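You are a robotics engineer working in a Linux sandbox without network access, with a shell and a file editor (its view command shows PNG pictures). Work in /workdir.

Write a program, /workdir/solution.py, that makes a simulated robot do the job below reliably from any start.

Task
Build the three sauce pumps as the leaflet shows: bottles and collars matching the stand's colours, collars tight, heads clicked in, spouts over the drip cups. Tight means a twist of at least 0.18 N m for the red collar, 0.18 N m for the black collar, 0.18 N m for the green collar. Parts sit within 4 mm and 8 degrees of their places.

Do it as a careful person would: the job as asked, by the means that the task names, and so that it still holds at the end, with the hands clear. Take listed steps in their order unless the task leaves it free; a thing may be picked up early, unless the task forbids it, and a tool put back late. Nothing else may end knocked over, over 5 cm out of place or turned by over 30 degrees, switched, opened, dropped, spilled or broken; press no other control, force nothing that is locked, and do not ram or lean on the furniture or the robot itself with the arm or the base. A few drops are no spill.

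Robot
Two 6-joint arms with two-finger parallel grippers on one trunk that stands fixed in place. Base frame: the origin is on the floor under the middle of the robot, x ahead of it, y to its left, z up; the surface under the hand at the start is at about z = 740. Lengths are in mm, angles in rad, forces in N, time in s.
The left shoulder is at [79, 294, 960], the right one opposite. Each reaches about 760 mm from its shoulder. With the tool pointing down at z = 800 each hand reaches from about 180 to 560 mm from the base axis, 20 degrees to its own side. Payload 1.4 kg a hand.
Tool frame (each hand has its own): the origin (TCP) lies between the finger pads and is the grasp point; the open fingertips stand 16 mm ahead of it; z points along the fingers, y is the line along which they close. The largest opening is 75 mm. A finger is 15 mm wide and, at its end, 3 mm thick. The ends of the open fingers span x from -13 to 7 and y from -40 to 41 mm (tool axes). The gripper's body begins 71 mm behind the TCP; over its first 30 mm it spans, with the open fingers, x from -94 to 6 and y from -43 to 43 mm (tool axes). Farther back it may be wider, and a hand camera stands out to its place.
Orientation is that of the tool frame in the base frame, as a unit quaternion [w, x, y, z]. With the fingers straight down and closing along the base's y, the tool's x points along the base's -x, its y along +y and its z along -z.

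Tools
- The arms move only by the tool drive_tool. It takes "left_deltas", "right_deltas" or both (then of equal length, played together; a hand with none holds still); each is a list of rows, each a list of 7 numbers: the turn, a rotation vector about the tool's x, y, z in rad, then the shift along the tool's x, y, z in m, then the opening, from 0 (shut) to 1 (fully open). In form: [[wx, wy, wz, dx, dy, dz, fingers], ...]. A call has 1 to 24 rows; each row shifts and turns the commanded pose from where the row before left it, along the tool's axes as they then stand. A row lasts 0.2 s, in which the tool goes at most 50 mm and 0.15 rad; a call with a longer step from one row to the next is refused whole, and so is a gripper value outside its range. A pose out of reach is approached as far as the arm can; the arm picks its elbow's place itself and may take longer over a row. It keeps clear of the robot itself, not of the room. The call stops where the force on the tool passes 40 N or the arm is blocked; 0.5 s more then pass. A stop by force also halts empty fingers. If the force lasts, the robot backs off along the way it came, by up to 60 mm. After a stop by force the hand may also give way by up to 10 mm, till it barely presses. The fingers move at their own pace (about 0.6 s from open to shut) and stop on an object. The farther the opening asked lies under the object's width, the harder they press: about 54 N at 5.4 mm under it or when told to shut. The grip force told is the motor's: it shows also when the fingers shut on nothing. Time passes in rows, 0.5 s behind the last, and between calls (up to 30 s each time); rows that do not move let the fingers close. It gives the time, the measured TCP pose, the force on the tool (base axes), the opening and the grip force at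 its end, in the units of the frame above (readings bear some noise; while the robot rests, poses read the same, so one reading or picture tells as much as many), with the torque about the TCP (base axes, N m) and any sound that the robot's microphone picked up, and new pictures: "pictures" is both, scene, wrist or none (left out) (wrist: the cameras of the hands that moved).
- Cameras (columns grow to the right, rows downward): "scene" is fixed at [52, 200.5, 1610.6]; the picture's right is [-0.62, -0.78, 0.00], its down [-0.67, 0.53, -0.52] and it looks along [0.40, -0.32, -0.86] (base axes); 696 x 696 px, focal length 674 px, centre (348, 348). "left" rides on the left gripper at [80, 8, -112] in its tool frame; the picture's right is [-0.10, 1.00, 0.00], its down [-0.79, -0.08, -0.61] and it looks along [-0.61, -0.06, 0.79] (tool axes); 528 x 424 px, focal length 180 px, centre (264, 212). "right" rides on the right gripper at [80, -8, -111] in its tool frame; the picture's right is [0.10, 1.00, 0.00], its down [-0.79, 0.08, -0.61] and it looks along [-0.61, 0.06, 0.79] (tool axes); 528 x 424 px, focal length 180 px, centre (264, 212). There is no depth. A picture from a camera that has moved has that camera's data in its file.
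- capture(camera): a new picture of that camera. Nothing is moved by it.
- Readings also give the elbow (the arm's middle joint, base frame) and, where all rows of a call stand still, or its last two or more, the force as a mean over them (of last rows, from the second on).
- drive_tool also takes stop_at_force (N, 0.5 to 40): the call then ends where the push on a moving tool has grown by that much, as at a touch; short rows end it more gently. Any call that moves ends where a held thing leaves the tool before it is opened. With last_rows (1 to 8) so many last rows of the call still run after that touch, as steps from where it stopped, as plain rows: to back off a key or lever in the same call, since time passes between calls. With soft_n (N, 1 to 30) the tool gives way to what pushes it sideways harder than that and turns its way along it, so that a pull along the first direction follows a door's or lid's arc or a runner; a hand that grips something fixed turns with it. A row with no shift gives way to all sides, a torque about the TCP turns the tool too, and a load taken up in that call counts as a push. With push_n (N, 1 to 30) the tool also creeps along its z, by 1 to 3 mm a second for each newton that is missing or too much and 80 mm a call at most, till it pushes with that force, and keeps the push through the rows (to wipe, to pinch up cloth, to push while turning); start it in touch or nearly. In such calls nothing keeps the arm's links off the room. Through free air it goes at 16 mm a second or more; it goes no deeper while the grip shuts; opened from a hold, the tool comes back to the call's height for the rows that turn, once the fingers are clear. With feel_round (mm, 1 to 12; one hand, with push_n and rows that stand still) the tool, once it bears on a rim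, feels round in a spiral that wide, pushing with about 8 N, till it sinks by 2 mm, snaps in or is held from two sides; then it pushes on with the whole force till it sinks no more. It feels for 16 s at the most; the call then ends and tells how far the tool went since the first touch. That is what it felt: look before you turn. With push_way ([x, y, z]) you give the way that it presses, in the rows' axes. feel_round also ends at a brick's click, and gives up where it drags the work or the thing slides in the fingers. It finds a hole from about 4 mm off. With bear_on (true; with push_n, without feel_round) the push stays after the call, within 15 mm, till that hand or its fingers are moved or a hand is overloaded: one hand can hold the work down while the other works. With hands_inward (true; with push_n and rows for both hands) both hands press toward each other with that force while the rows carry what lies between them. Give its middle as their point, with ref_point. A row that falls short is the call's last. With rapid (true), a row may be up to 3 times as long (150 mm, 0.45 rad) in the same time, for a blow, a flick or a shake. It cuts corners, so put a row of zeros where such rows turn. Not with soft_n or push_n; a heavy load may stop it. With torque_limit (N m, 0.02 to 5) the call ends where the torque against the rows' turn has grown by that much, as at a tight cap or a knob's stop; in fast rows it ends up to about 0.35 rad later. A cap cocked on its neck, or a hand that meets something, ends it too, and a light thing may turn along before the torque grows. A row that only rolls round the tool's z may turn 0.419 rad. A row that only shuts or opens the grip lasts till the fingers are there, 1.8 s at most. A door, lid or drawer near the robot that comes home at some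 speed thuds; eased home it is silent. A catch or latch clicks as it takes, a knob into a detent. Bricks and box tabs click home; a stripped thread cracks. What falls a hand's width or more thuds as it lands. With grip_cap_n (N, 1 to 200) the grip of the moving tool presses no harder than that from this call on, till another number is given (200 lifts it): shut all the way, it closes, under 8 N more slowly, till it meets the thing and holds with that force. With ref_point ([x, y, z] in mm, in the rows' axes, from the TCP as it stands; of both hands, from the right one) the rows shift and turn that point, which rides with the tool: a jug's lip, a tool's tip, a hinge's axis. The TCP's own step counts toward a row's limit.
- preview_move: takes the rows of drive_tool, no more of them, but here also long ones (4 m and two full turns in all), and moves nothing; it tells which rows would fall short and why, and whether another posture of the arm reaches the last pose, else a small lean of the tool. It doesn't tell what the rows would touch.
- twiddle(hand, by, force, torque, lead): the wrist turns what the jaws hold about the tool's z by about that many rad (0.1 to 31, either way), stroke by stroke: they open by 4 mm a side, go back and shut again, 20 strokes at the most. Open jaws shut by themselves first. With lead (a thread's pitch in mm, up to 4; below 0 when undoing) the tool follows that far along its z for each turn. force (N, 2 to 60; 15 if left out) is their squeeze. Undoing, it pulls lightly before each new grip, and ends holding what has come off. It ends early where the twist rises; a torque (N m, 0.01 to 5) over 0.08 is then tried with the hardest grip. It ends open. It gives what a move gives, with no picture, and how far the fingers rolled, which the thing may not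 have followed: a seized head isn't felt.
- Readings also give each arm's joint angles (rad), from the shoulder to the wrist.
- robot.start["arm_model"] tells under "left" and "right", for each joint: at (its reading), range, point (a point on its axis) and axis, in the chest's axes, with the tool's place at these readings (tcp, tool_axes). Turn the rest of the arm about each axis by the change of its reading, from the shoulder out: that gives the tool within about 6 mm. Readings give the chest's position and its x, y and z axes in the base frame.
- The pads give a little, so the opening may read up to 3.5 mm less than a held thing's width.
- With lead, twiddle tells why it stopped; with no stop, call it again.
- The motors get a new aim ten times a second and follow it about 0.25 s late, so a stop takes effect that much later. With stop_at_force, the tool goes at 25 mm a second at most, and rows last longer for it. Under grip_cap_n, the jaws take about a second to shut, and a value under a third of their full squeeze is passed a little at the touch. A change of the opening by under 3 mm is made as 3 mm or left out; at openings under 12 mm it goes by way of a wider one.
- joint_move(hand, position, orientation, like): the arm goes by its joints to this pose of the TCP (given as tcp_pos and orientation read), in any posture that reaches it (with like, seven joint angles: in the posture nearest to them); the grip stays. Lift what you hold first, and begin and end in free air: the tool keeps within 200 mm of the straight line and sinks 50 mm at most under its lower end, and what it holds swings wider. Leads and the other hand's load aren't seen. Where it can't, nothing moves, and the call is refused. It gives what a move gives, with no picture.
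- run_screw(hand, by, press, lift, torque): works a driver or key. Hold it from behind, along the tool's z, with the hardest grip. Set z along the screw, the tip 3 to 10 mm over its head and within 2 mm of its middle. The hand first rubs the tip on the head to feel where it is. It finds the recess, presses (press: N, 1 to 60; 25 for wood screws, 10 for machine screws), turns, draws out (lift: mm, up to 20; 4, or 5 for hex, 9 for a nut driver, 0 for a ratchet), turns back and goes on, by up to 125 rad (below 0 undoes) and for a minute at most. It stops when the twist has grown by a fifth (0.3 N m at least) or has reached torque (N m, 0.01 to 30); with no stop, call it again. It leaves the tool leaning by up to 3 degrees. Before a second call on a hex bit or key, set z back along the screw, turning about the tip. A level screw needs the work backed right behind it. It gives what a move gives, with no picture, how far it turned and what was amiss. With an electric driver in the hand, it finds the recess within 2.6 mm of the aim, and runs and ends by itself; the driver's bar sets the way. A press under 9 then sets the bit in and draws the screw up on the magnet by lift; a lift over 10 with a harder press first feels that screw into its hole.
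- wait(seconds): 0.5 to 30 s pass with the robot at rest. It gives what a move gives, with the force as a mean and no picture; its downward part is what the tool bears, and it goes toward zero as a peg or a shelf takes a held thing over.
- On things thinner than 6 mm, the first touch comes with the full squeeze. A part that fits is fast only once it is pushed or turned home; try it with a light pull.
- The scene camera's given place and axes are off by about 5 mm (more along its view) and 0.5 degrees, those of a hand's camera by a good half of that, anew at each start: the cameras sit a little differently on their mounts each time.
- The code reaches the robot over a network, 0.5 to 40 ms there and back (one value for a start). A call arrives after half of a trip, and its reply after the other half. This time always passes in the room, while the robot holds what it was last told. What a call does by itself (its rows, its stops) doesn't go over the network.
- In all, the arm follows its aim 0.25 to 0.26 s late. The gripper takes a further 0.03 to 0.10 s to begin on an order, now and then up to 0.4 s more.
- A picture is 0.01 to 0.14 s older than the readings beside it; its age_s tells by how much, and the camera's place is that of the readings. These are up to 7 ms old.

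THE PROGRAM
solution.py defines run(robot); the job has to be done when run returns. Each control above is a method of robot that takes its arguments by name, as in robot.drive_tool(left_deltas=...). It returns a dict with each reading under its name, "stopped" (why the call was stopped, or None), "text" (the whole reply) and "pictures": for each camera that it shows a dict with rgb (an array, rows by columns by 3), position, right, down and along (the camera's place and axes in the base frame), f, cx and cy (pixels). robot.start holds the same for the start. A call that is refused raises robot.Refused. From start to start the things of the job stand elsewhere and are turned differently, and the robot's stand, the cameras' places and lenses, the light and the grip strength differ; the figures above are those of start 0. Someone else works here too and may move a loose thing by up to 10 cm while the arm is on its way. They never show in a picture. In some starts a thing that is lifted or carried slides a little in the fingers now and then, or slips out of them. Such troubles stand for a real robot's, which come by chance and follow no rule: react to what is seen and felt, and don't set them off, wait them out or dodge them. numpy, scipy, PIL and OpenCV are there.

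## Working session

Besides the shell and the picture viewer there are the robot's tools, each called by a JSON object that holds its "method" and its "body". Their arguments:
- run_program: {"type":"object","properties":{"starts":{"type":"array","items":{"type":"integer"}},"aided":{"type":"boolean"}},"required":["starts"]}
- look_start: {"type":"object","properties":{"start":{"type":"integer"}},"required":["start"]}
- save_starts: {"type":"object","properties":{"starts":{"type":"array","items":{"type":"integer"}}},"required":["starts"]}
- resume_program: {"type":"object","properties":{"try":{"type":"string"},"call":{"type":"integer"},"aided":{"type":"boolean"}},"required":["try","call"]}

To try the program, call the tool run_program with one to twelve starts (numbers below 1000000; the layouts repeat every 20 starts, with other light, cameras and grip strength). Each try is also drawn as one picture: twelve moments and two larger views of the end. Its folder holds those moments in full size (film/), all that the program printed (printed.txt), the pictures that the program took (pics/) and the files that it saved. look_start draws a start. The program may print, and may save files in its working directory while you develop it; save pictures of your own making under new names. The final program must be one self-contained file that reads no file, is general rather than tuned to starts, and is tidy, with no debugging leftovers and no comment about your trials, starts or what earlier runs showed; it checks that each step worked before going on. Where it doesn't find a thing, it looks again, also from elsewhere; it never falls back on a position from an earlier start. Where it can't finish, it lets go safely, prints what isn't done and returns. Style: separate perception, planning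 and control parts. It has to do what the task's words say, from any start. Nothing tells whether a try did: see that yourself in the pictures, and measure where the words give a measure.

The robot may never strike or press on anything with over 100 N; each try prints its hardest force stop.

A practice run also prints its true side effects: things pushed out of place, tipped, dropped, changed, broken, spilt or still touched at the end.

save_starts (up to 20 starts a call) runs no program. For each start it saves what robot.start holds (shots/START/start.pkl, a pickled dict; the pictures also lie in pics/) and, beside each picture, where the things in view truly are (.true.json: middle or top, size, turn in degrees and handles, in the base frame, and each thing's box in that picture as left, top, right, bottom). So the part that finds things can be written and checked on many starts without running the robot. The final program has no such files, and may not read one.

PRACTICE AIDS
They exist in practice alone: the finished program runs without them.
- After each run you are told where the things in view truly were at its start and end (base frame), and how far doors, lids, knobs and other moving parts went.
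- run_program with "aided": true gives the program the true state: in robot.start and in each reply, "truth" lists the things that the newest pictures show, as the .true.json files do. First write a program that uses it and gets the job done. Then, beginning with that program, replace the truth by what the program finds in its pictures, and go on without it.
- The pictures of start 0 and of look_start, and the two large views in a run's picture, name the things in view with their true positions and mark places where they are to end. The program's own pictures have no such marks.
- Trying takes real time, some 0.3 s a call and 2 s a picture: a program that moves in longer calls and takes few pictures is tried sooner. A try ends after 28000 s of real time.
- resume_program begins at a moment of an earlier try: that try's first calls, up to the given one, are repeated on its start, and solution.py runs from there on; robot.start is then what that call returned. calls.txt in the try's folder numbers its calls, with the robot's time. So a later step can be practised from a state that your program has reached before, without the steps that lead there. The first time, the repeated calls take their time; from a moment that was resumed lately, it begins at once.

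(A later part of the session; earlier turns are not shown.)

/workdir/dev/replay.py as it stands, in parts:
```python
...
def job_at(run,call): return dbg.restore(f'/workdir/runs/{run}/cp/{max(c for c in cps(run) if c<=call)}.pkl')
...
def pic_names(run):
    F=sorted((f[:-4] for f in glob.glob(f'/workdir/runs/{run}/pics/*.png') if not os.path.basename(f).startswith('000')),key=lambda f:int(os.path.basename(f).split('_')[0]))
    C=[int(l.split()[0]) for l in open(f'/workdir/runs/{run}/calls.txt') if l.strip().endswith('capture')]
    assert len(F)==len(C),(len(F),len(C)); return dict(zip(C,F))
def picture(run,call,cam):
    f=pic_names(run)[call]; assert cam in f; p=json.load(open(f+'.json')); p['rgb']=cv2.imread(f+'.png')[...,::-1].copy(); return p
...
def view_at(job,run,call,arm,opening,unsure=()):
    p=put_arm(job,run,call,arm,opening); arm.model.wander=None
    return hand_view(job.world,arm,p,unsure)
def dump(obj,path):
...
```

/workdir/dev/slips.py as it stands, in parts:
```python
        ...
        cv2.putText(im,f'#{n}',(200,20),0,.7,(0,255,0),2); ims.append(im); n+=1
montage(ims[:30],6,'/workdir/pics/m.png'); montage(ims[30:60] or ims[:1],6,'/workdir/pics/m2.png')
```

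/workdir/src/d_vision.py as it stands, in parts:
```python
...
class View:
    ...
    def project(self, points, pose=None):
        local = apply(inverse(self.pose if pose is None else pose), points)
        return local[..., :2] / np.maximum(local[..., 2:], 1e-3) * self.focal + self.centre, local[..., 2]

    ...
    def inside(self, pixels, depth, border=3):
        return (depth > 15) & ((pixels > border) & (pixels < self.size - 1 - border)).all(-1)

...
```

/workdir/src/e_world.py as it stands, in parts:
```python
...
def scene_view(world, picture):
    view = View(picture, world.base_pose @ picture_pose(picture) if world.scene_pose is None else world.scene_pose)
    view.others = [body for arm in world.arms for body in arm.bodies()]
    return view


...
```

View /workdir/runs/049_start197/film.png

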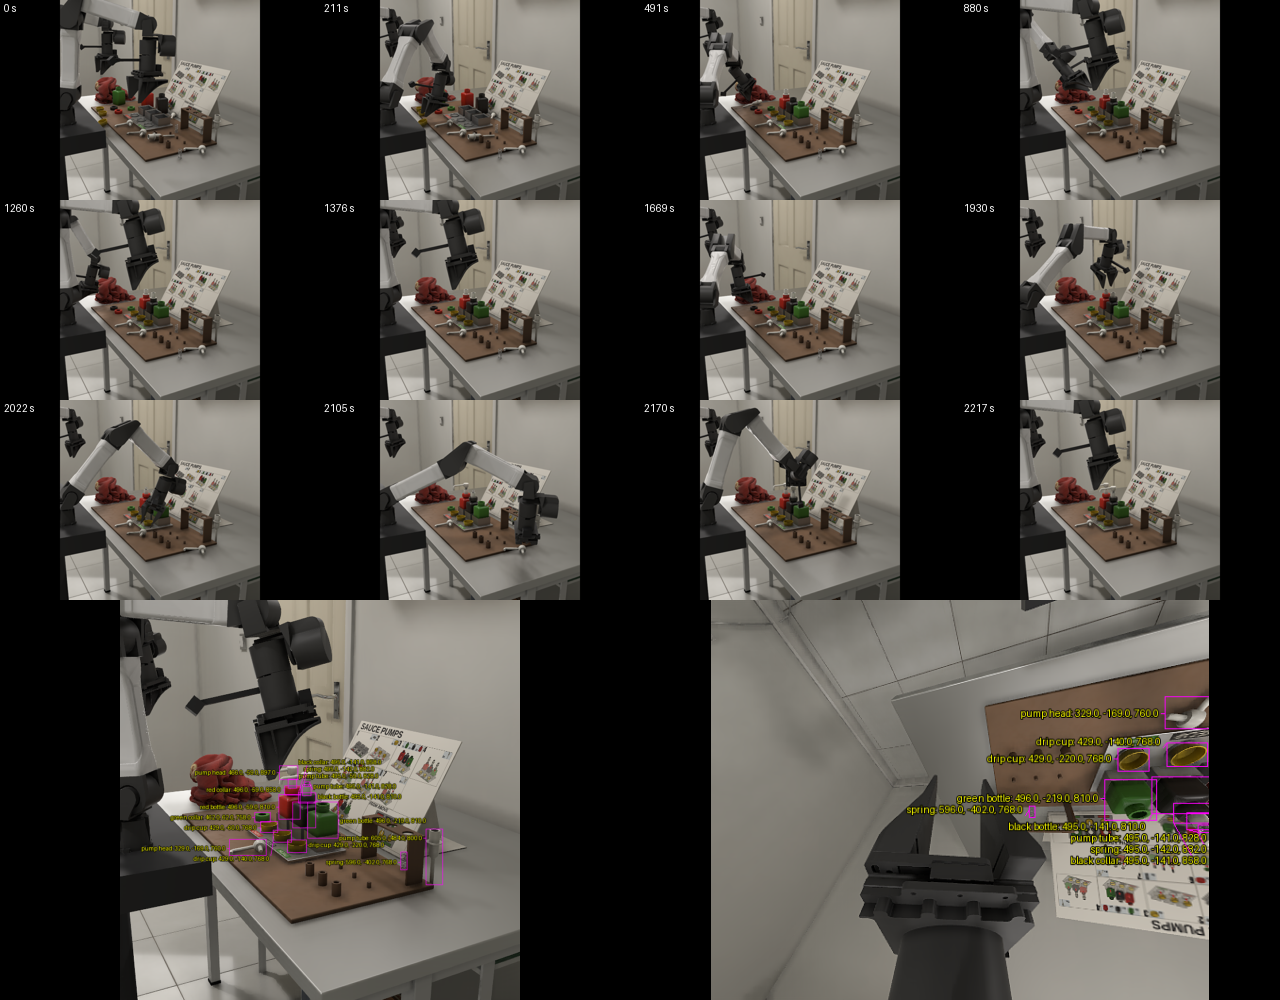

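```bash
cd /workdir; cat dev/replay.py; cat src/b_models.py
```

```text
"rebuild located views of earlier runs"
import sys; sys.path[:0]=['/workdir/src','/workdir/dev']
import dbg,glob,os,re,json,pickle,gzip
from m_job import *
from dv import draw,around,crop
from mont import montage
dbg.P=lambda *a:None
import e_world,f_detect,f_track
for m in (e_world,f_detect,f_track): m.P=lambda *a:None; m.snap=lambda *a,**k:None
def lines(run): return [(int(l[1:5]),' '.join(l.split(']',1)[1].split())) for l in open(f'/workdir/runs/{run}/out.txt') if l.startswith('[')]
def cps(run): return sorted(int(os.path.basename(f)[:-4]) for f in glob.glob(f'/workdir/runs/{run}/cp/*.pkl'))
def job_at(run,call): return dbg.restore(f'/workdir/runs/{run}/cp/{max(c for c in cps(run) if c<=call)}.pkl')
ArmState.clarity=0.7
import functools
@functools.cache
def pic_names(run):
    F=sorted((f[:-4] for f in glob.glob(f'/workdir/runs/{run}/pics/*.png') if not os.path.basename(f).startswith('000')),key=lambda f:int(os.path.basename(f).split('_')[0]))
    C=[int(l.split()[0]) for l in open(f'/workdir/runs/{run}/calls.txt') if l.strip().endswith('capture')]
    assert len(F)==len(C),(len(F),len(C)); return dict(zip(C,F))
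def picture(run,call,cam):
    f=pic_names(run)[call]; assert cam in f; p=json.load(open(f+'.json')); p['rgb']=cv2.imread(f+'.png')[...,::-1].copy(); return p
def put_arm(job,run,call,arm,opening):
    p=picture(run,call,arm.name)
    if not hasattr(arm,'nominal'):
        s=int(run.split('start')[1]); st=pickle.load(open(f'/workdir/shots/{s%20}/start.pkl','rb'))
        arm.nominal=inverse(reading_pose(st,arm.name))@picture_pose(st['pictures'][arm.name])
    arm.q=arm.chain.inverse((picture_pose(p)@inverse(arm.nominal))[None])[0][0]; arm.opening=opening
    return p
def view_at(job,run,call,arm,opening,unsure=()):
    p=put_arm(job,run,call,arm,opening); arm.model.wander=None
    return hand_view(job.world,arm,p,unsure)
def dump(obj,path):
    import b_models as m
    K=dbg.kinds()
    class Pk(pickle.Pickler):
        def persistent_id(s,o):
            if isinstance(o,m.Kind): return ('k',str(o))
            if isinstance(o,m.Shape):
                for n,k in K.items():
                    if k.shape is o: return ('s',n)
                for n,k in enumerate([*m.GRIPPER.fingers,m.GRIPPER.palm,m.GRIPPER.camera]):
                    if k is o: return ('g',n)
    with gzip.open(path,'wb',compresslevel=1) as f: Pk(f).dump((obj,0))
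load=dbg.restore
from a_geometry import *

# ======================================================================================================================
# Models. All poses from here on are in the board's frame: its origin is the middle of the board's top.
# ======================================================================================================================

GREY, BROWN, RED, GREEN, BLACK, YELLOW, WHITE, COIL, PAPER, UNKNOWN = range(10)
COLOURS = {"red": RED, "black": BLACK, "green": GREEN}

BOARD_IN_BASE_Z, TABLE_Z, BOARD_HALF = 750.0, -10.0, np.array([159.2, 359.2])
PLATE_Z, POCKET_X, POCKET_TOP, RING_X = 7.5, 55.3, 43.8, -11.0
STATION_Y = {"red": 80.0, "black": 0.0, "green": -80.0}
HOLDER_YS = (-200.0, -255.0, -310.0)
PEG_X, PEG_TOP, SOCKET_X, SOCKET_TOP, RACK_X, RACK_TOP = 35.4, 12.3, -39.6, 25.2, 125.0, 99.5

CUP_HEIGHT, CUP_RADIUS = 20.0, 22.3
BOTTLE_HALF, BOTTLE_HEIGHT, NECK_RADIUS = 27.4, 104.0, 16.2
TUBE_HEIGHT, TUBE_RADIUS, BORE_RADIUS, FLANGE_Z, FLANGE_TOP = 119.4, 10.4, 7.5, 93.0, 95.0
COLLAR_HEIGHT, COLLAR_RADIUS, COLLAR_HOLE, COLLAR_CEILING = 16.0, 20.5, 11.0, 14.0
SPRING_HEIGHT, SPRING_RADIUS = 36.0, 6.85
STEM_HEIGHT, STEM_RADIUS, HEAD_HEIGHT, KNOB_RADIUS = 27.0, 4.75, 44.5, 14.0
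SPOUT_ROOT, SPOUT_BEND, SPOUT_END = np.array([[0, 0, 38.0], [66, 0, 36.4], [67, 0, 23.4]])
SPOUT_RADIUS = 4.1

LEAFLET_HALF, LEAFLET_LENGTH, LEAFLET_LEAN = 210.0, 300.0, 30 * DEG
MAX_OPENING, FINGERTIP = 75.0, 16.0


def rectangle(x0, x1, y0, y1, z):
    return np.array([[x0, y0, z], [x1, y0, z], [x1, y1, z], [x0, y1, z]], float)


def on_axis(z):
    return np.array([0.0, 0.0, z])


def board_shape():
    (x, y), shape = BOARD_HALF, Shape(BROWN)
    shape.box((-x, -y, TABLE_Z + 2.9), (x, y, 0))
    shape.outline(rectangle(-x, x, -y, y, -1), (54, 120)).outline(rectangle(-x, x, -y, y, TABLE_Z + 2.9), (54, 120))
    return shape.finish()


def stand_shape():
    plate = rectangle(-55.2, 94.7, -124.6, 124.6, PLATE_Z)
    shape = Shape(BROWN).hull(plate * (1, 1, 0), plate - 0.1 * EZ)
    shape.of(GREY).hull(plate - 0.2 * EZ, plate).outline(plate, (22, 36))
    for colour, y in STATION_Y.items():
        outer, inner = (rectangle(POCKET_X - h, POCKET_X + h, y - h, y + h, POCKET_TOP) for h in (31.8, 30.0))
        shape.of(GREY).outline(outer, (8,)).circle((RING_X, y, PLATE_Z + 3), 22, 14)
        for k in range(4):
            top = np.vstack([outer[[k - 1, k]], inner[[k - 1, k]]])
            shape.hull(top, top * (1, 1, 0)).line(outer[k], (*outer[k, :2], PLATE_Z), 5)
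        label = rectangle(-51.7, -37.7, y - 29.7, y + 29.7, PLATE_Z + 0.05)
        shape.of(COLOURS[colour]).hull(label, label - 0.2 * EZ).outline(label, (4, 12))
    return shape.finish()


def holders_shape():
    """The pegs and sockets in which springs and heads may stand."""
    shape = Shape(BROWN)
    for y in HOLDER_YS:
        peg, socket = np.array([[PEG_X, y, 0], [SOCKET_X, y, 0]])
        shape.of(BROWN).rod(peg, peg + PEG_TOP * EZ, 4.3, count=2).circle(peg + PEG_TOP * EZ, 4.3, 6)
        top = socket + SOCKET_TOP * EZ
        shape.rod(socket, top, 9.2, count=4).circle(top, 9.2, 10).circle(socket, 9.2, 8)
        shape.of(BLACK).rod(top - EZ, top + 0.05 * EZ, 5).circle(top, 5, 10)
    return shape.finish()


def rack_shape():
    shape, y = Shape(BROWN), HOLDER_YS[1]
    outer = rectangle(RACK_X - 19.8, RACK_X + 19.8, y - 84.3, y + 84.3, RACK_TOP)
    inner = rectangle(RACK_X - 19.8, RACK_X + 19.8, y - 80.3, y + 80.3, RACK_TOP - 3)
    shape.hull(outer, outer - 3 * EZ).outline(outer, (7, 22)).outline(inner, (7, 22))
    for side in (slice(0, 2), slice(2, 4)):
        top = np.vstack([outer[side], inner[side]])
        shape.hull(top, top * (1, 1, 0))
        for corner in top:
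            shape.line(corner, corner * (1, 1, 0), 12)
    for y in HOLDER_YS:
        hole = np.array([RACK_X - 0.5, y, RACK_TOP])
        shape.of(GREY).rod(hole - EZ, hole + 0.05 * EZ, 10.9).circle(hole, 10.9, 12)
    return shape.finish()


def leaflet_face(u, v):
    """Points of the leaflet's face in its own frame; u runs from -1 to 1 to the right, v from 0 to 1 upward."""
    u, v = np.broadcast_arrays(np.asarray(u, float), np.asarray(v, float))
    length = v * LEAFLET_LENGTH
    return np.stack([length * np.sin(LEAFLET_LEAN), -u * LEAFLET_HALF, length * np.cos(LEAFLET_LEAN) + 5], -1)


def leaflet_shape():
    face = leaflet_face([-1, 1, 1, -1], [0, 0, 1, 1])
    return Shape(PAPER).hull(face, face + EX).outline(face, (60, 44)).finish()


def with_bore(shape, height, radius, count, material=BLACK):
    return shape.circle(on_axis(height), radius, count).of(material).rod(on_axis(height - 1), on_axis(height + 0.05),
                                                                          radius).finish()


def cup_shape():
    shape = Shape(YELLOW).rod(on_axis(0), on_axis(CUP_HEIGHT), 19, CUP_RADIUS, 5)
    return shape.circle(on_axis(CUP_HEIGHT), CUP_RADIUS, 36).circle(on_axis(1), 19.1, 28).finish()


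def bottle_shape(material):
    def section(z):
        return [(a * (BOTTLE_HALF - 2.4 * k), b * (BOTTLE_HALF - 2.4 * (1 - k)), z)
                for a, b, k in itertools.product((1, -1), (1, -1), (0, 1))]

    shape, flat = Shape(material), BOTTLE_HALF - 4
    shape.hull(section(0), section(80), circle_points(on_axis(87), EZ, NECK_RADIUS, 8)[0])
    for a, b in itertools.product((flat, -flat), repeat=2):
        shape.rod((a, b, 4), (a, b, 77), 4, count=12, solid=False)
    for z, side in itertools.product((0, 80), (BOTTLE_HALF, -BOTTLE_HALF)):
        shape.line((-flat, side, z), (flat, side, z), 8).line((side, -flat, z), (side, flat, z), 8)
    shape.rod(on_axis(87), on_axis(BOTTLE_HEIGHT), NECK_RADIUS, count=5).circle(on_axis(BOTTLE_HEIGHT), NECK_RADIUS, 24)
    return with_bore(shape, BOTTLE_HEIGHT, 10.75, 20)


def tube_shape():
    shape = Shape(WHITE).rod(on_axis(0), on_axis(58), 4, count=14).circle(on_axis(0), 3.7, 8)
    shape.rod(on_axis(58), on_axis(67), 4, TUBE_RADIUS, 3).rod(on_axis(67), on_axis(FLANGE_Z), TUBE_RADIUS, count=8)
    shape.rod(on_axis(FLANGE_Z), on_axis(FLANGE_TOP), 16.1)
    shape.circle(on_axis(FLANGE_Z), 16.1, 20).circle(on_axis(FLANGE_TOP), 16.1, 20)
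    shape.rod(on_axis(FLANGE_TOP), on_axis(TUBE_HEIGHT), TUBE_RADIUS, count=7)
    return with_bore(shape.circle(on_axis(TUBE_HEIGHT), TUBE_RADIUS, 28), TUBE_HEIGHT, BORE_RADIUS, 24, GREY)


def collar_shape(material):
    shape = Shape(material).rod(on_axis(0), on_axis(COLLAR_HEIGHT), COLLAR_RADIUS, count=4)
    shape.circle(on_axis(15.3), 20.2, 36).circle(on_axis(0.7), 20.2, 28)
    shape.circle(on_axis(0), 17.5, 20).circle(on_axis(COLLAR_HEIGHT), COLLAR_HOLE, 28)
    return shape.hollow([(COLLAR_HOLE, COLLAR_HEIGHT), (19.5, COLLAR_HEIGHT), (20.2, 15.3), (20.2, 0.7), (19.5, 0),
                         (17.5, 0), (COLLAR_HOLE, COLLAR_CEILING)]).finish()


def spring_shape():
    shape = Shape(COIL).rod(on_axis(0), on_axis(SPRING_HEIGHT), SPRING_RADIUS, count=10)
    return shape.circle(on_axis(0.4), SPRING_RADIUS, 24).circle(on_axis(SPRING_HEIGHT - 0.4), SPRING_RADIUS, 24).finish()


def head_shape():
    shape = Shape(WHITE).rod(on_axis(0), on_axis(STEM_HEIGHT), STEM_RADIUS, count=8).circle(on_axis(0.2), 4.3, 8)
    shape.rod(on_axis(STEM_HEIGHT), on_axis(HEAD_HEIGHT), KNOB_RADIUS, count=5)
    shape.circle(on_axis(STEM_HEIGHT), 13, 24).circle(on_axis(HEAD_HEIGHT), 12.6, 24)
    out, down = SPOUT_BEND - SPOUT_ROOT, SPOUT_END - SPOUT_BEND
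    shape.rod(SPOUT_ROOT, SPOUT_BEND + 2 * EX, SPOUT_RADIUS).rod(SPOUT_BEND, SPOUT_END, SPOUT_RADIUS)
    shape.rod(SPOUT_ROOT + 0.25 * out, SPOUT_ROOT + 0.93 * out, SPOUT_RADIUS, count=14, solid=False)
    shape.rod(SPOUT_BEND + 0.3 * down, SPOUT_END, SPOUT_RADIUS, count=3, solid=False)
    return shape.circle(SPOUT_END, SPOUT_RADIUS, 8, down).finish()


class Kind:
    """A kind of part. anchor is the middle of its thickest place and turns its symmetry about z (0: round).

    rests lists the directions of its own frame that point up when it lies still on a level top.
    """

    def __init__(self, name, colour, shape, anchor, turns, rests):
        self.name, self.colour, self.shape, self.anchor, self.turns = name, colour, shape, on_axis(anchor), turns
        self.rests, self.material = unit(rests), shape.solids[0].material
        self.stands = name in ("drip cup", "bottle", "collar")
        self.thickness = max(-solid.distance(self.anchor[None])[0] for solid in shape.solids)
        self.skin = shape.skin(float(np.clip(self.thickness / 2, 4, 9)))
        self.corners = shape.corners[ConvexHull(shape.corners).vertices]
        step, random = float(np.clip(self.thickness / 3, 2.5, 8)), np.random.default_rng(0)
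        grid = np.mgrid[tuple(slice(a - 12, b + 12, step) for a, b in zip(shape.corners.min(0), shape.corners.max(0)))]
        grid = random.permutation(grid.reshape(3, -1).T)
        depth = shape.distance(grid, 12)
        kept = random.random(len(grid)) < np.where(depth < -4, 0.3, 1)
        self.core, self.halo = grid[(depth < -1) & kept][:140], grid[(depth > 3) & (depth < 8)][:100]

    def __str__(self):
        return f"{self.colour} {self.name}".strip()

    def nearest_rest(self, poses):
        """For each pose: the one of rests that is nearest to pointing up, as a direction in the outer frame."""
        azimuth = heading(poses[..., 2, :3])
        if self.turns:
            azimuth = azimuth - wrap(azimuth, 2 * np.pi / self.turns)
        ups = self.rests @ np.swapaxes(poses[..., :3, :3] @ rot_about(EZ, azimuth), -1, -2)
        return np.take_along_axis(ups, ups[..., 2:].argmax(-2)[..., None], -2)[..., 0, :]

    def hover(self, poses):
        """How far above the ground the part's lowest point is."""
        corners = apply(poses, self.corners)
        return (corners[..., 2] - ground(corners)).min(-1)


def ground(points):
    x, y = points[..., 0], points[..., 1]
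    on_board = (np.abs(x) < BOARD_HALF[0]) & (np.abs(y) < BOARD_HALF[1])
    return np.where((x > -55.2) & (x < 94.7) & (np.abs(y) < 124.6), PLATE_Z, np.where(on_board, 0, TABLE_Z))


CUP = Kind("drip cup", "", cup_shape(), CUP_HEIGHT / 2, 0, [EZ, -EZ])
BOTTLES = {colour: Kind("bottle", colour, bottle_shape(material), 44, 4, [EZ, EX])
           for colour, material in COLOURS.items()}
TUBE = Kind("tube", "", tube_shape(), 80, 0, [EZ, (1, 0, 0.13), -EZ])
COLLARS = {colour: Kind("collar", colour, collar_shape(material), COLLAR_HEIGHT / 2, 0, [EZ, EX, -EZ])
           for colour, material in COLOURS.items()}
SPRING = Kind("spring", "", spring_shape(), SPRING_HEIGHT / 2, 0, [EZ, EX, -EZ])
HEAD = Kind("head", "", head_shape(), (STEM_HEIGHT + HEAD_HEIGHT) / 2, 1, [EZ, (-0.15, 1, 0), (-0.15, -1, 0), -EZ])


KIT = [BOTTLES["green"], BOTTLES["red"], BOTTLES["black"], *COLLARS.values()] + 3 * [CUP, TUBE, HEAD, SPRING]


class Part(Body):
    """station names the pump that the part has been put into, and fast tells that it is screwed or clicked home.

    faint tells that the views in which it was found left a doubt, which closer ones have yet to settle.
    """

    def __init__(self, kind, pose):
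        super().__init__(kind.shape, pose)
        self.kind, self.skin = kind, kind.skin
        self.station, self.fast, self.faint = None, False, False


@dataclass(frozen=True)
class Fitting:
    """How a part goes into a pump.

    Its tip, a height in its own frame, passes the level of the mouth with so much play, and it comes to rest at the
    level of the seat. It may be let go above that by any of the drops. Within the snug distance of its seat it can lie
    in no other way. guides names the parts that lie under it.
    """
    tip: float
    mouth: float
    seat: float
    play: float
    drops: tuple
    snug: float
    guides: tuple = ()


NECK_TOP = PLATE_Z + BOTTLE_HEIGHT
TUBE_TOP = NECK_TOP - FLANGE_Z + TUBE_HEIGHT
SPRING_TOP = TUBE_TOP + 12
IN_RACK = np.array([(RACK_X, y, RACK_TOP - FLANGE_Z) for y in HOLDER_YS])
THREAD_PITCH, NEARLY_TIGHT_LEVEL, TIGHT_LEVEL = 3.0, 101.7, 100.0
CLICKED_LEVEL, SPOUT_HEADING = 124.9, np.pi

# In the leaflet's order.
FITTINGS = {
    "drip cup": Fitting(0, PLATE_Z + 3, PLATE_Z, 2.5, (0, 3, 7), 2.5),
    "bottle": Fitting(0, POCKET_TOP, PLATE_Z, 2.5, (0, 10), 5),
    "tube": Fitting(0, NECK_TOP, NECK_TOP - FLANGE_Z, 3.0, (0, 12, 24), 5, ("bottle",)),
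    "collar": Fitting(COLLAR_CEILING, TUBE_TOP, 106.0, 0.6, (1,), 7, ("tube", "bottle")),
    "spring": Fitting(0, TUBE_TOP, SPRING_TOP - SPRING_HEIGHT, 0.6, (2, 8, 13), 13, ("tube", "collar", "bottle")),
    "head": Fitting(0, SPRING_TOP, 127.0, 0.6, (0,), 12, ("tube", "collar", "bottle", "spring")),
}


# Cuts through a finger from its tip back: z, its front and rear x, and its inner and outer face beyond the half opening.
FINGER_CUTS = np.array([[17.3, 5.0, -4.0, 0.2, 3.4],
                        [-1.0, 5.0, -19.0, 0.3, 5.4],
                        [-36.0, 5.0, -52.0, 2.6, 18.5],
                        [-54.0, 5.0, -84.0, 2.6, 26.3],
                        [-76.0, 6.0, -94.0, 2.6, 27.0]])


def finger_shape(side, cuts=FINGER_CUTS):
    """One finger of the shut hand, in the tool's frame."""
    shape = Shape(BLACK)
    rings = [np.array([(front, side * outer, z), (front, side * inner, z), (rear, side * inner, z),
                       (rear, side * outer, z)]) for z, front, rear, inner, outer in cuts]
    for k, count in enumerate((8, 16, 8)):
        shape.hull(rings[k], rings[k + 1]).line(rings[k][0], rings[k + 1][0], count)
        shape.line(rings[k][2], rings[k + 1][2], count)
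    return shape.line(rings[0][2], rings[0][3], 2).of(UNKNOWN).hull(rings[3], rings[4]).finish()


def palm_shape():
    shape = Shape(UNKNOWN).box((-94, -45, -92), (8, 45, -65)).box((-94, -15, -112), (-70, 15, -90))
    return shape.rod((-44, 0, -90), (-44, 0, -196), 30).finish()


def camera_shape():
    return Shape(UNKNOWN).rod((-16, 0, -122), (80, 0, -122), 11).box((70, -23, -138), (106, 23, -104)).finish()


def link_shape(length, radius):
    return Shape(UNKNOWN).rod(on_axis(-0.8 * radius), on_axis(length + 0.8 * radius), radius).finish()


class Gripper:
    """The hand's solids, and points on their surface for clearance checks."""

    def __init__(self):
        self.fingers, self.palm, self.camera = (finger_shape(1), finger_shape(-1)), palm_shape(), camera_shape()
        fine, coarse = self.fingers[0].skin(4.5), self.fingers[0].skin(11)
        self.finger_skin = np.vstack([fine[fine[:, 2] > -14], coarse[(coarse[:, 2] <= -14) & (coarse[:, 2] > -66)]])
        self.finger_skin[:, 2] = np.minimum(self.finger_skin[:, 2], FINGERTIP)
        self.body_skin = np.vstack([self.palm.skin(20), self.camera.skin(16)])
        self.extremes = self.points(0)[np.unique((self.points(0) @ circle_points(np.zeros(3), EY, 1, 60)[0].T).argmax(0))]
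        self.extremes = np.vstack([self.extremes, self.extremes * (1, -1, 1)])

    def finger_bodies(self, tool, opening):
        return [Body(shape, tool @ shift(side * opening / 2 * EY)) for shape, side in zip(self.fingers, (1, -1))]

    def bodies(self, tool, opening):
        return self.finger_bodies(tool, opening) + [Body(self.palm, tool), Body(self.camera, tool)]

    def finger_points(self, opening):
        one = self.finger_skin + opening / 2 * EY
        return np.vstack([one, one * (1, -1, 1)])

    def points(self, opening):
        return np.vstack([self.finger_points(opening), self.body_skin])

    def distance(self, points, openings, reach, bulk):
        """The distance of points in the tool's frame; the palm and the camera count as thicker by bulk."""
        mirrored = np.c_[points[:, 0], np.abs(points[:, 1]) - openings / 2, points[:, 2]]
        body = np.minimum(self.palm.distance(points, reach + bulk), self.camera.distance(points, reach + bulk))
        return np.minimum(self.fingers[0].distance(mirrored, reach), body - bulk)


GRIPPER = Gripper()
FIXTURE = [Body(make(), np.eye(4)) for make in (board_shape, stand_shape, holders_shape, rack_shape)]
```

```bash
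cd /workdir; cat src/d_vision.py src/e_world.py
```

```text
from c_kinematics import *

# ======================================================================================================================
# Perception: pictures, and fitting models to their edges
# ======================================================================================================================

OPPONENTS = np.array([[1 / 3, 1 / 3, 1 / 3], [1, -1, 0], [0.5, 0.5, -1]], np.float32)
PALETTE = np.array([(150, 150, 150), (125, 92, 70), (190, 40, 35), (70, 145, 55), (45, 43, 42), (185, 150, 40),
                    (205, 205, 198), (150, 150, 150), (205, 203, 192), (0, 0, 0)]) @ OPPONENTS.T


def contrast_tables():
    """For each pair of materials: the change of colour and grain to look for, and how much the opposite change counts."""
    count = len(PALETTE)
    change, opposite = np.zeros((count, count, 4)), np.zeros((count, count))
    for a, b in itertools.product(range(UNKNOWN), repeat=2):
        d = PALETTE[a] - PALETTE[b]
        if norm(d[1:]) > 15:
            brightness = 0.0 if {a, b} & {GREY, COIL} else 0.5 if BLACK in (a, b) else 0.15
            change[a, b, :3] = unit(d * (brightness, 1, 1))
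        elif COIL in (a, b):
            change[a, b, 0] = 0.2 * np.sign(d[0])
        elif abs(d[0]) > 30:
            change[a, b, 0], opposite[a, b] = 0.6 * np.sign(d[0]), 0.5 * (abs(d[0]) < 80)
        else:
            change[a, b, 0], opposite[a, b] = 0.4, 1
        change[a, b, 3] = 0.8 * (int(a == COIL) - int(b == COIL))
    return change, opposite


EDGE_CHANGE, EDGE_OPPOSITE = contrast_tables()


def white_balance(rgb):
    """The gains that make grey things grey. Nothing in the room is blue, so they are the least warm in the picture."""
    pixels = cv2.resize(rgb, None, fx=0.25, fy=0.25, interpolation=cv2.INTER_AREA).reshape(-1, 3).astype(np.float32) + 1
    tints, lit = np.log(pixels / pixels.mean(1, keepdims=True)), (pixels.min(1) > 20) & (pixels.max(1) < 245)
    coolness = np.where(lit, tints[:, 2] - tints[:, 0] - 3 * np.maximum(tints[:, 1] - 0.08, 0), -9)
    cast = np.median(tints[coolness >= np.percentile(coolness, 91)], 0)
    for tolerance in (0.15, 0.12, 0.06):
        grey = lit & (np.ptp(tints - cast, axis=1) < tolerance) & (pixels.mean(1) > 80)
        if grey.sum() > 50:
            cast = np.median(tints[grey], 0)
    return np.exp(-cast)


def grain_of(rgb):
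    """Per pixel: the depth of fine lines and specks, such as a coil shows. A plain edge has none."""
    grey, disc = cv2.cvtColor(rgb, cv2.COLOR_RGB2GRAY), cv2.getStructuringElement(cv2.MORPH_ELLIPSE, (5, 5))
    return cv2.morphologyEx(grey, cv2.MORPH_CLOSE, disc) - cv2.morphologyEx(grey, cv2.MORPH_OPEN, disc)


def picture_pose(picture):
    """Where a picture says that its camera is, in the robot's base frame."""
    u, _, vt = np.linalg.svd(np.c_[picture["right"], picture["down"], picture["along"]])
    return frame(u @ vt, picture["position"])


class View:
    """A picture, its camera's pose, and the parts of the robot that may stand in it."""

    def __init__(self, picture, pose, riders=(), others=()):
        self.rgb, self.pose = np.asarray(picture["rgb"], np.uint8), pose
        self.focal, self.centre = picture["f"], np.array([picture["cx"], picture["cy"]]) - 0.5
        self.size = np.array(self.rgb.shape[1::-1])
        self.gain = white_balance(self.rgb)
        self.riders, self.others = list(riders), list(others)
        self.grain = grain_of(self.rgb)
        self.near_hand = self.covered(self.own_hand, 2)

    @property
    def eye(self):
        return self.pose[:3, 3]

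    @property
    def own_hand(self):
        """riders are given in the camera's frame and go with it; others stand in the room."""
        return [Body(b.shape, self.pose @ b.pose) for b in self.riders]

    @property
    def robot(self):
        return self.own_hand + self.others

    def balanced(self):
        return self.rgb * self.gain

    def project(self, points, pose=None):
        local = apply(inverse(self.pose if pose is None else pose), points)
        return local[..., :2] / np.maximum(local[..., 2:], 1e-3) * self.focal + self.centre, local[..., 2]

    def rays(self, pixels):
        return np.c_[(pixels - self.centre) / self.focal, np.ones(len(pixels))] @ self.pose[:3, :3].T

    def inside(self, pixels, depth, border=3):
        return (depth > 15) & ((pixels > border) & (pixels < self.size - 1 - border)).all(-1)

    def colours(self, pixels):
        """Brightness, red against green, yellow against blue and grain at a table of places."""
        low = np.clip(pixels.min((0, 1)).astype(int) - 3, 0, self.size - 2)
        high = np.clip(pixels.max((0, 1)).astype(int) + 5, low + 2, self.size)
        window = slice(low[1], high[1]), slice(low[0], high[0])
        patch = np.dstack([cv2.transform(self.rgb[window].astype(np.float32), OPPONENTS * self.gain), self.grain[window]])
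        return sample(cv2.GaussianBlur(patch, (0, 0), 0.6), pixels - low, cv2.INTER_CUBIC)

    def covered(self, bodies, grow=0):
        """Mask of the pixels in which these bodies stand."""
        mask = np.zeros(self.rgb.shape[:2], np.uint8)
        for body in bodies:
            for solid in body.shape.solids:
                local = in_front(apply(inverse(self.pose) @ body.pose, solid.corners))
                if len(local) > 2:
                    pixels = np.clip(local[:, :2] / local[:, 2:] * self.focal + self.centre, -1e4, 1e4)
                    cv2.fillConvexPoly(mask, cv2.convexHull(np.round(pixels * 4).astype(np.int32)), 1, shift=2)
        return cv2.dilate(mask, np.ones((2 * grow + 1,) * 2, np.uint8)) > 0


def in_front(corners, near=10.0):
    """The corners of a convex solid in a camera's frame, cut off just before the lens."""
    front, back = corners[corners[:, 2] >= near], corners[corners[:, 2] < near]
    a, b = front[:, None], back[None]
    return np.vstack([front, (a + (b - a) * (a[..., 2:] - near) / (a[..., 2:] - b[..., 2:])).reshape(-1, 3)])


def sample(image, pixels, how=cv2.INTER_LINEAR):
    """The image's values at a table of places."""
    return cv2.remap(image, pixels.astype(np.float32), None, how, borderMode=cv2.BORDER_REPLICATE)


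def edge_points(body, eye):
    """Points on a body's edges and outlines, their directions, and which of them exist from this eye."""
    edges = body.shape.edges
    points, directions = apply(body.pose, edges[:, :3]), edges[:, 3:6] @ body.pose[:3, :3].T
    rod = edges[:, 6] > 0
    found = [(points[~rod], directions[~rod], np.ones((~rod).sum(), bool))]
    middle, axis, radius, slope = points[rod], directions[rod], edges[rod, 6:7], edges[rod, 7:8]
    height = np.sum((eye - middle) * axis, -1, keepdims=True)
    toward = eye - middle - height * axis
    cosine = np.clip((radius + slope * height) / np.maximum(norm(toward)[:, None], 1e-6), -1, 1)
    for side in (1, -1):
        outward = cosine * unit(toward) + side * np.sqrt(1 - cosine ** 2) * np.cross(axis, unit(toward))
        found.append((middle + radius * outward, unit(axis + slope * outward), np.abs(cosine[:, 0]) < 0.97))
    return [np.concatenate(column) for column in zip(*found)]


class Edges:
    """The edge samples of some bodies that a view should show, with the materials on either side of them."""

    def __init__(self, view, bodies, scene):
        points, directions, exists = map(np.concatenate, zip(*[edge_points(b, view.eye) for b in bodies]))
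        pixels, depth = view.project(points)
        index = np.flatnonzero(exists & view.inside(pixels, depth))
        index = index[~view.near_hand[tuple(np.round(pixels[index, ::-1]).astype(int).T)]]
        cells = np.floor(np.c_[pixels[index] / 2.5, points[index] / 12]) @ (1, 1e3, 1e6, 1e8, 1e10)
        index = index[np.unique(cells, return_index=True)[1]]
        points, pixels, depth = points[index], pixels[index], depth[index]
        tangents = unit(view.project(points + 0.5 * directions[index])[0] - pixels)
        normals = tangents[:, ::-1] * (-1, 1)
        aside = normals * np.maximum(0.8, 0.6 * view.focal / depth)[:, None]
        hit, material, _ = first_hits(list(scene) + view.robot, view.eye,
                                      view.rays(np.vstack([pixels, pixels + aside, pixels - aside])),
                                      np.repeat([0.5, 0, 0], len(pixels)))
        sides = material.reshape(3, -1)[1:].T
        seen = (hit[:len(pixels)] > depth - 1) & (sides != UNKNOWN).all(1)
        self.view, self.index, self.sides = view, index[seen], sides[seen]
        self.points, self.pixels, self.normals = points[seen], pixels[seen], normals[seen]
        self.telling = self.sides[:, 0] != self.sides[:, 1]

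    def __len__(self):
        return len(self.points)

    def search(self, reach):
        """Offsets along each normal at which the picture has an edge of the right kind, and its strength there."""
        steps = np.arange(-reach - 1, reach + 1.01, 0.5)
        if not len(self):
            return np.zeros((2, 0, len(steps) - 4))
        lines = self.pixels[:, None] + steps[:, None] * self.normals[:, None]
        tangents = (self.normals[:, ::-1] * (1, -1))[:, None]
        profile = self.view.colours(np.vstack([lines - tangents, lines, lines + tangents]))
        profile = profile.reshape(3, len(self), len(steps), -1).mean(0)
        rise = np.einsum("ntc,nc->nt", profile[:, 2:] - profile[:, :-2], EDGE_CHANGE[tuple(self.sides.T)])
        rise = np.maximum(rise, -rise * EDGE_OPPOSITE[tuple(self.sides.T)][:, None])
        before, here, after = rise[:, :-2], rise[:, 1:-1], rise[:, 2:]
        peak = (here > before) & (here >= after) & (here > 0)
        offsets = steps[2:-2] + 0.25 * peak * (before - after) / np.minimum(before - 2 * here + after, -1e-6)
        return offsets, here * peak * np.where(self.telling, 1, 0.5)[:, None]

    def jacobian(self, pivot):
        """How far each sample goes along its normal for a small turn about the pivot and a shift of its body."""
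        local = apply(inverse(self.view.pose), self.points)
        slope = np.c_[self.normals, -np.sum(self.normals * local[:, :2], -1) / local[:, 2]]
        slope = slope * self.view.focal / local[:, 2:] @ self.view.pose[:3, :3].T
        return np.c_[np.cross(self.points - pivot, slope), slope]


def match(offsets, strengths, expected, width):
    """For each sample: the way to the best edge near where it is expected, and how well that agrees (0 to 1)."""
    agreement = strengths ** 2 / (strengths ** 2 + 25) * np.exp(-0.5 * ((offsets - expected[:, None]) / width) ** 2)
    best = (np.arange(len(offsets)), (agreement * np.sqrt(strengths)).argmax(1))
    return offsets[best] - expected, agreement[best]


@dataclass
class Fit:
    pose: np.ndarray
    information: np.ndarray
    count: int = 0
    support: float = 0.0

    @property
    def usable(self):
        return self.support > 0.2 and self.count > 8

    @property
    def good(self):
        return self.support > 0.25 and self.count > 15

    @property
    def merit(self):
        """Unlike the support, this gains nothing from edges being hidden."""
        return self.count * (self.support - 0.3)


def fit_pose(pose, pivot_in_pose, covariance, measure, widths):
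    """Moves a pose from its guess till edges agree. measure(pose, pivot) gives pairs of Edges and their Jacobian."""
    guess, prior = pose, np.linalg.inv(covariance)
    fit = Fit(pose, np.zeros((6, 6)))
    for width in widths:
        pivot = apply(pose, pivot_in_pose)
        pairs = [(edges, jacobian) for edges, jacobian in measure(pose, pivot) if len(edges)]
        if not pairs:
            break
        offsets, strengths = map(np.concatenate, zip(*[edges.search(np.ceil(2.5 * width)) for edges, _ in pairs]))
        jacobian, telling = np.vstack([j for _, j in pairs]), np.concatenate([edges.telling for edges, _ in pairs])
        drift, step = pose_step(guess @ shift(pivot_in_pose), pose @ shift(pivot_in_pose)), np.zeros(6)
        for _ in range(6):
            miss, agreement = match(offsets, strengths, jacobian @ step, width)
            weights = agreement * (telling | (width < 2.5)) / width ** 2
            information = jacobian.T @ (jacobian * weights[:, None])
            step = step + np.linalg.solve(information + prior, jacobian.T @ (weights * miss) - prior @ (drift + step))
        pose = step_pose(pose, step, pivot)
        fit = Fit(pose, information, int(telling.sum()), agreement[telling].sum() / max(telling.sum(), 1))
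    return fit


def spread(turn, way):
    return np.diag(np.repeat([turn, way], 3) ** 2.0)


def fit_camera(view, landmarks, scene, covariance, widths, pivot=np.zeros(3)):
    """Corrects a view's pose by the edges of things whose places are known."""
    def measure(pose, about):
        view.pose = pose
        edges = Edges(view, landmarks, scene)
        return [(edges, -edges.jacobian(about))]

    fit = fit_pose(view.pose, pivot, covariance, measure, widths)
    view.pose = fit.pose
    return fit


def fit_body(views, body, scene, covariance, widths, pivot=None, along=()):
    """The pose near the body's at which its edges agree best with the views.

    scene holds the other bodies, and along those that move as one with it.
    """
    def measure(pose, about):
        trials = [Body(b.shape, pose @ inverse(body.pose) @ b.pose) for b in (body, *along)]
        found = [Edges(view, trials, list(scene) + trials) for view in views]
        return [(edges, edges.jacobian(about)) for edges in found]

    return fit_pose(body.pose, body.shape.centre if pivot is None else pivot, covariance, measure, widths)


def brownness(view):
    """Per pixel, from -1 to 1: whether it has the board's colour; 0 where the robot stands."""
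    red, green, blue = cv2.split(cv2.GaussianBlur(view.balanced(), (0, 0), 1.0) + 3)
    warm, yellow = np.log(red / green), np.log(green / blue)
    brown = (warm > 0.14) & (warm < 0.55) & (yellow > 0.1) & (yellow < 0.55)
    return np.where(view.covered(view.robot, 2), 0, np.where(brown, 1, -1)).astype(np.float32)


def board_probes():
    """Points on and around the board, and whether they are brown (1) or not (-1)."""
    x, y = np.meshgrid(np.arange(-210.0, 211, 20), np.arange(-410.0, 411, 20))
    on_board = (np.abs(x) < BOARD_HALF[0]) & (np.abs(y) < BOARD_HALF[1])
    on_stand = (x > -55) & (x < 95) & (np.abs(y) < 125)
    points = np.stack([x, y, np.where(on_stand, PLATE_Z, 0)], -1).reshape(-1, 3)
    return points, np.where(on_board & ~on_stand, 1.0, -1.0).ravel()


def board_agreement(view, brown, poses):
    """For each of these camera poses: how well the brown in the picture lies where the board would."""
    points, sign = board_probes()
    pixels, depth = view.project(points, poses)
    value = sample(brown, pixels) * view.inside(pixels, depth, 0)
    return np.where(sign > 0, np.where(value < 0, 0.6 * value, value), -np.maximum(value, 0)).sum(-1)


def search_camera(view, covariance, pivot=np.zeros(3)):
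    """Brings a view's pose near to the truth when its guess may be far off."""
    random = np.random.default_rng(0)
    brown = cv2.GaussianBlur(brownness(view), (0, 0), 1.5)
    anchor, prior = view.pose @ shift(pivot), np.linalg.inv(covariance)
    mean, scatter = np.zeros(6), covariance
    for _ in range(7):
        steps = np.vstack([mean, random.multivariate_normal(mean, scatter, 250)])
        poses = frame(rot(steps[:, :3]) @ anchor[:3, :3], anchor[:3, 3] + steps[:, 3:]) @ shift(-pivot)
        score = board_agreement(view, brown, poses) - 1.5 * np.einsum("ni,ij,nj->n", steps, prior, steps)
        best = np.argsort(-score)[:20]
        mean, scatter = steps[best].mean(0), 1.3 * np.cov(steps[best].T) + 0.002 * covariance
    view.pose = poses[best[0]]


def find_board(view):
    """The robot's base frame as seen from the board, from a view whose pose is given in the base frame."""
    brown = cv2.GaussianBlur(brownness(view), (0, 0), 3)
    best = np.array([480.0, -100.0, 0.0])
    for reach, count in (((240, 360, 0.6), (13, 19, 7)), ((40, 40, 0.15), (9, 9, 7)), ((10, 10, 0.04), (7, 7, 7))):
        grid = np.stack(np.meshgrid(*[np.linspace(-r, r, n) for r, n in zip(reach, count)]), -1).reshape(-1, 3) + best
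        bases = inverse(upright(np.c_[grid[:, :2], np.full(len(grid), BOARD_IN_BASE_Z)], grid[:, 2]))
        score = np.concatenate([board_agreement(view, brown, part @ view.pose) for part in np.array_split(bases, 8)])
        best, base = grid[score.argmax()], bases[score.argmax()]
    return base
from d_vision import *
from dbg import P, D6, snap, tell_truth, describe, checkpoint  #dbg

# ======================================================================================================================
# Perception: what is known of the room, and where the hands' cameras are in it
# ======================================================================================================================


class World:
    """unseen holds room that is shunned till it has been looked at, and doubted the places where a part was not.

    first_place is the pose at which the board lay at the start.
    """

    def __init__(self, base_pose):
        self.base_pose = base_pose
        self.arms = [ArmState(name, base_pose) for name in ("left", "right")]
        self.parts, self.obstacles, self.unseen, self.doubted = [], [], [], []
        self.scene_pose, self.first_place = None, np.eye(4)
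        self.rejected = []  #dbg

    def bodies(self, without=()):
        """All that rests in the room."""
        held = [arm.held for arm in self.arms]
        return FIXTURE + self.obstacles + [p for p in self.parts if p not in held and p not in without]

    def all_but(self, part):
        """Everything else that may hide a part, held things too."""
        return FIXTURE + self.obstacles + [p for p in self.parts if p is not part]

    def other(self, arm):
        return self.arms[1 - self.arms.index(arm)]

    def missing(self):
        return list((Counter(KIT) - Counter(part.kind for part in self.parts)).elements())

    def loose(self):
        return [body for body in self.bodies() if isinstance(body, Part) and body.station is None]

    def seated(self, name, colour):
        return next((part for part in self.parts if part.kind.name == name and part.station == colour), None)

    def stack(self, name, colour):
        """The parts of a pump that guide the named one, the foremost first."""
        return [self.seated(guide, colour) for guide in FITTINGS[name].guides]

    def spot(self, name, colour, level):
        """The point at a level on the axis along which the named part goes in."""
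        for guide in self.stack(name, colour)[:1]:
            return apply(guide.pose, on_axis(level - guide.pose[2, 3]))
        return np.array([RING_X if name == CUP.name else POCKET_X, STATION_Y[colour], level])

    def board_shift(self):
        """How far the rack has come from its first place."""
        rack = np.array([RACK_X, HOLDER_YS[1], 0])
        return norm(apply(self.first_place, rack) - rack)

    def forget(self, part):
        self.parts.remove(part)
        self.doubted.append(part.middle)


def fit_mount(arm, pictures, openings):
    """Finds where the hand's camera sits from the outlines of the fingers."""
    views = [View(picture, arm.mount) for picture in pictures]

    def measure(pose, about):
        pairs = []
        for view, opening in zip(views, openings):
            view.pose, bodies = pose, GRIPPER.bodies(np.eye(4), opening)[:3]
            edges = Edges(view, bodies[:2], bodies)
            pairs.append((edges, -edges.jacobian(about)))
        return pairs

    return fit_pose(arm.mount, np.zeros(3), spread(0.1 * DEG, 1.5), measure, (5, 3, 2, 1, 0.7))


def hand_view(world, arm, picture, unsure=()):
    """A hand camera's picture with its true pose, found from what rests in it; the arm's calibration learns from it."""
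    tool_in_camera = inverse(arm.mount)
    guess, pivot = arm.tool @ arm.mount, tool_in_camera[:3, 3]
    view = View(picture, guess, GRIPPER.bodies(tool_in_camera, arm.opening)[:3], world.other(arm).bodies())
    scene, doubt = world.bodies(), arm.model.doubt(arm.q)
    if arm.held:
        scene = scene + [Body(arm.held.shape, arm.tool @ arm.in_hand)]
    blur = view.focal * (np.sqrt(doubt.diagonal()[:3].max()) + np.sqrt(doubt.diagonal()[3:].max()) / 300)
    marks = FIXTURE if len(Edges(view, FIXTURE, scene)) > 350 else world.bodies(unsure)
    fit = fit_camera(view, marks, scene, doubt, (2.5, 1.2, 0.7), pivot) if blur < 3.5 else Fit(guess, None)
    if fit.support < 0.45:
        first, view.pose = fit, guess
        search_camera(view, 4 * doubt, pivot)
        fit = max(first, fit_camera(view, marks, scene, doubt, (6, 3, 1.5, 1, 0.7), pivot), key=lambda f: f.support)
    view.located = fit.support > 0.33 and fit.count > 25
    view.pose, view.fit = fit.pose if view.located else guess, fit
    if view.located:
        arm.saw_tool_at(view.pose @ tool_in_camera, fit.information / 4 + np.linalg.inv(spread(0.1, 100)))
        arm.clarity += 0.15 * (fit.support - arm.clarity)
    return view


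def scene_view(world, picture):
    view = View(picture, world.base_pose @ picture_pose(picture) if world.scene_pose is None else world.scene_pose)
    view.others = [body for arm in world.arms for body in arm.bodies()]
    return view


def locate_scene_camera(world, view):
    world.scene_pose = fit_camera(view, FIXTURE, world.bodies(), spread(0.03, 15), (8, 4, 2, 1, 0.7)).pose


def follow_board(world, view):
    """The board is loose. If the fixed camera shows it pushed, all that does not ride on it gets its new place."""
    others = [body for body in world.all_but(None) if body not in FIXTURE]

    def fit(turn, way, widths):
        covariance = np.diag(np.square([1e-5, 1e-5, turn, way, way, 1e-3]))
        return fit_body([view], FIXTURE[0], others, covariance, widths, along=FIXTURE[1:])

    still, pushed = fit(1e-5, 1e-3, (1,)), fit(0.05, 20, (14, 7, 3, 1.5, 1))
    if pushed.support < max(0.3, still.support + 0.08):
        return
    back = inverse(pushed.pose)
    P('BOARD MOVED', pose_step(np.eye(4), pushed.pose) * D6, still.support, pushed.support)  #dbg
    view.pose = world.scene_pose = back @ world.scene_pose
    world.first_place = back @ world.first_place
    for body in world.obstacles + world.unseen + [part for part in world.loose() if ground(part.middle) < 0]:
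        body.pose = back @ body.pose
    for arm in world.arms:
        arm.model.move_frame(back)
        arm.seen_miss = np.zeros(6)
```

```bash
cd /workdir/dev; cat dv.py | head -60; cat > lean.py <<'E'
from replay import *
run,a,b=sys.argv[1],int(sys.argv[2]),int(sys.argv[3])
job=job_at(run,a); W=job.world
P0=np.array([165,-344,50.])
views=[]
for c,f in pic_names(run).items():
    if a<=c<=b:
        if 'scene' in f: v=scene_view(W,picture(run,c,'scene'))
        else:
            arm=W.arms[0] if 'left' in f else W.arms[1]
            v=view_at(job,run,c,arm,75)
            if not v.located: continue
        v.call=c; views.append(v)
dump((job,views),f'/workdir/cache/lean_{run}_{a}.pkl')
tiles=[]
for v in views:
    px,d=v.project(P0)
    if v.inside(px,d,0):
        r=int(max(30,90*v.focal/d)); x,y=px.astype(int)
        im=cv2.copyMakeBorder(v.rgb,r,r,r,r,cv2.BORDER_CONSTANT)[y:y+2*r,x:x+2*r]
        im=cv2.resize(im,(300,300),interpolation=cv2.INTER_CUBIC); cv2.putText(im,f'{v.call} d{d:.0f}',(3,14),0,0.5,(255,255,0),1); tiles.append(im)
print(len(views),len(tiles))
while len(tiles)%4: tiles.append(0*tiles[0])
cv2.imwrite('/workdir/pics/m.png',np.vstack([np.hstack(tiles[k:k+4]) for k in range(0,len(tiles),4)])[...,::-1])
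E
python lean.py 049_start197 351 395
```

```text
"dev helpers"
import sys; sys.path+=['/workdir/src','/workdir/dev'] if any('/snap/' in p for p in sys.path) else []; sys.path[:0]=[] if '/workdir/src' in sys.path else ['/workdir/src','/workdir/dev']
import pickle,time,json,glob,os
from d_vision import *
from mont import montage
np.set_printoptions(precision=2,suppress=True,linewidth=200)
OFFS=pickle.load(open('/workdir/dev/g3.pkl','rb'))[1]
def board0(s): return np.array([490+OFFS[s%20][0],-190+OFFS[s%20][1],750.])
def start(s): return pickle.load(open(f'/workdir/shots/{s}/start.pkl','rb'))
def crop(view,sc,box,gamma=1):
    x0,y0,x1,y1=box if box is not None else (0,0,*view.size)
    M=np.array([[sc,0,(0.5-x0)*sc-0.5],[0,sc,(0.5-y0)*sc-0.5]],float)
    im=view.rgb if gamma==1 else (255*(view.rgb/255.)**gamma).astype(np.uint8)
    return cv2.warpAffine(im,M,(int((x1-x0)*sc),int((y1-y0)*sc)),flags=cv2.INTER_CUBIC),M
def draw(view,bodies,scene,sc=2,box=None,col=(0,255,255),gamma=1,r=16):
    im,M=crop(view,sc,box,gamma)
    if bodies:
        e=Edges(view,bodies,scene)
        for p,t in zip(e.pixels@M[:,:2].T+M[:,2],e.telling): cv2.circle(im,tuple((p*16).round().astype(int)),r,col if t else (255,0,255),-1,cv2.LINE_AA,4)
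    return im
def around(view,p,half):
    uv,z=view.project(np.asarray(p,float)); return (uv[0]-half,uv[1]-half,uv[0]+half,uv[1]+half)
def truth(s):
    th={}
    for c in ['scene','left','right']:
        for t in json.load(open(f'/workdir/shots/{s%20}/pics/000_{c}.true.json'))['things']: th[(t['name'],tuple(t['centre']))]=t
    return [dict(t,centre=np.array(t['centre'])-board0(s)) for t in th.values()]
def read_pose(r,h):
    o=r[h+'_orientation']; return frame(Rotation.from_quat([o[1],o[2],o[3],o[0]]).as_matrix(),r[h+'_tcp_pos'])
def read_joints(r,h): return np.delete(r[h+'_joint angles'],2)
SIDE={'left':1,'right':-1}
22 16
```

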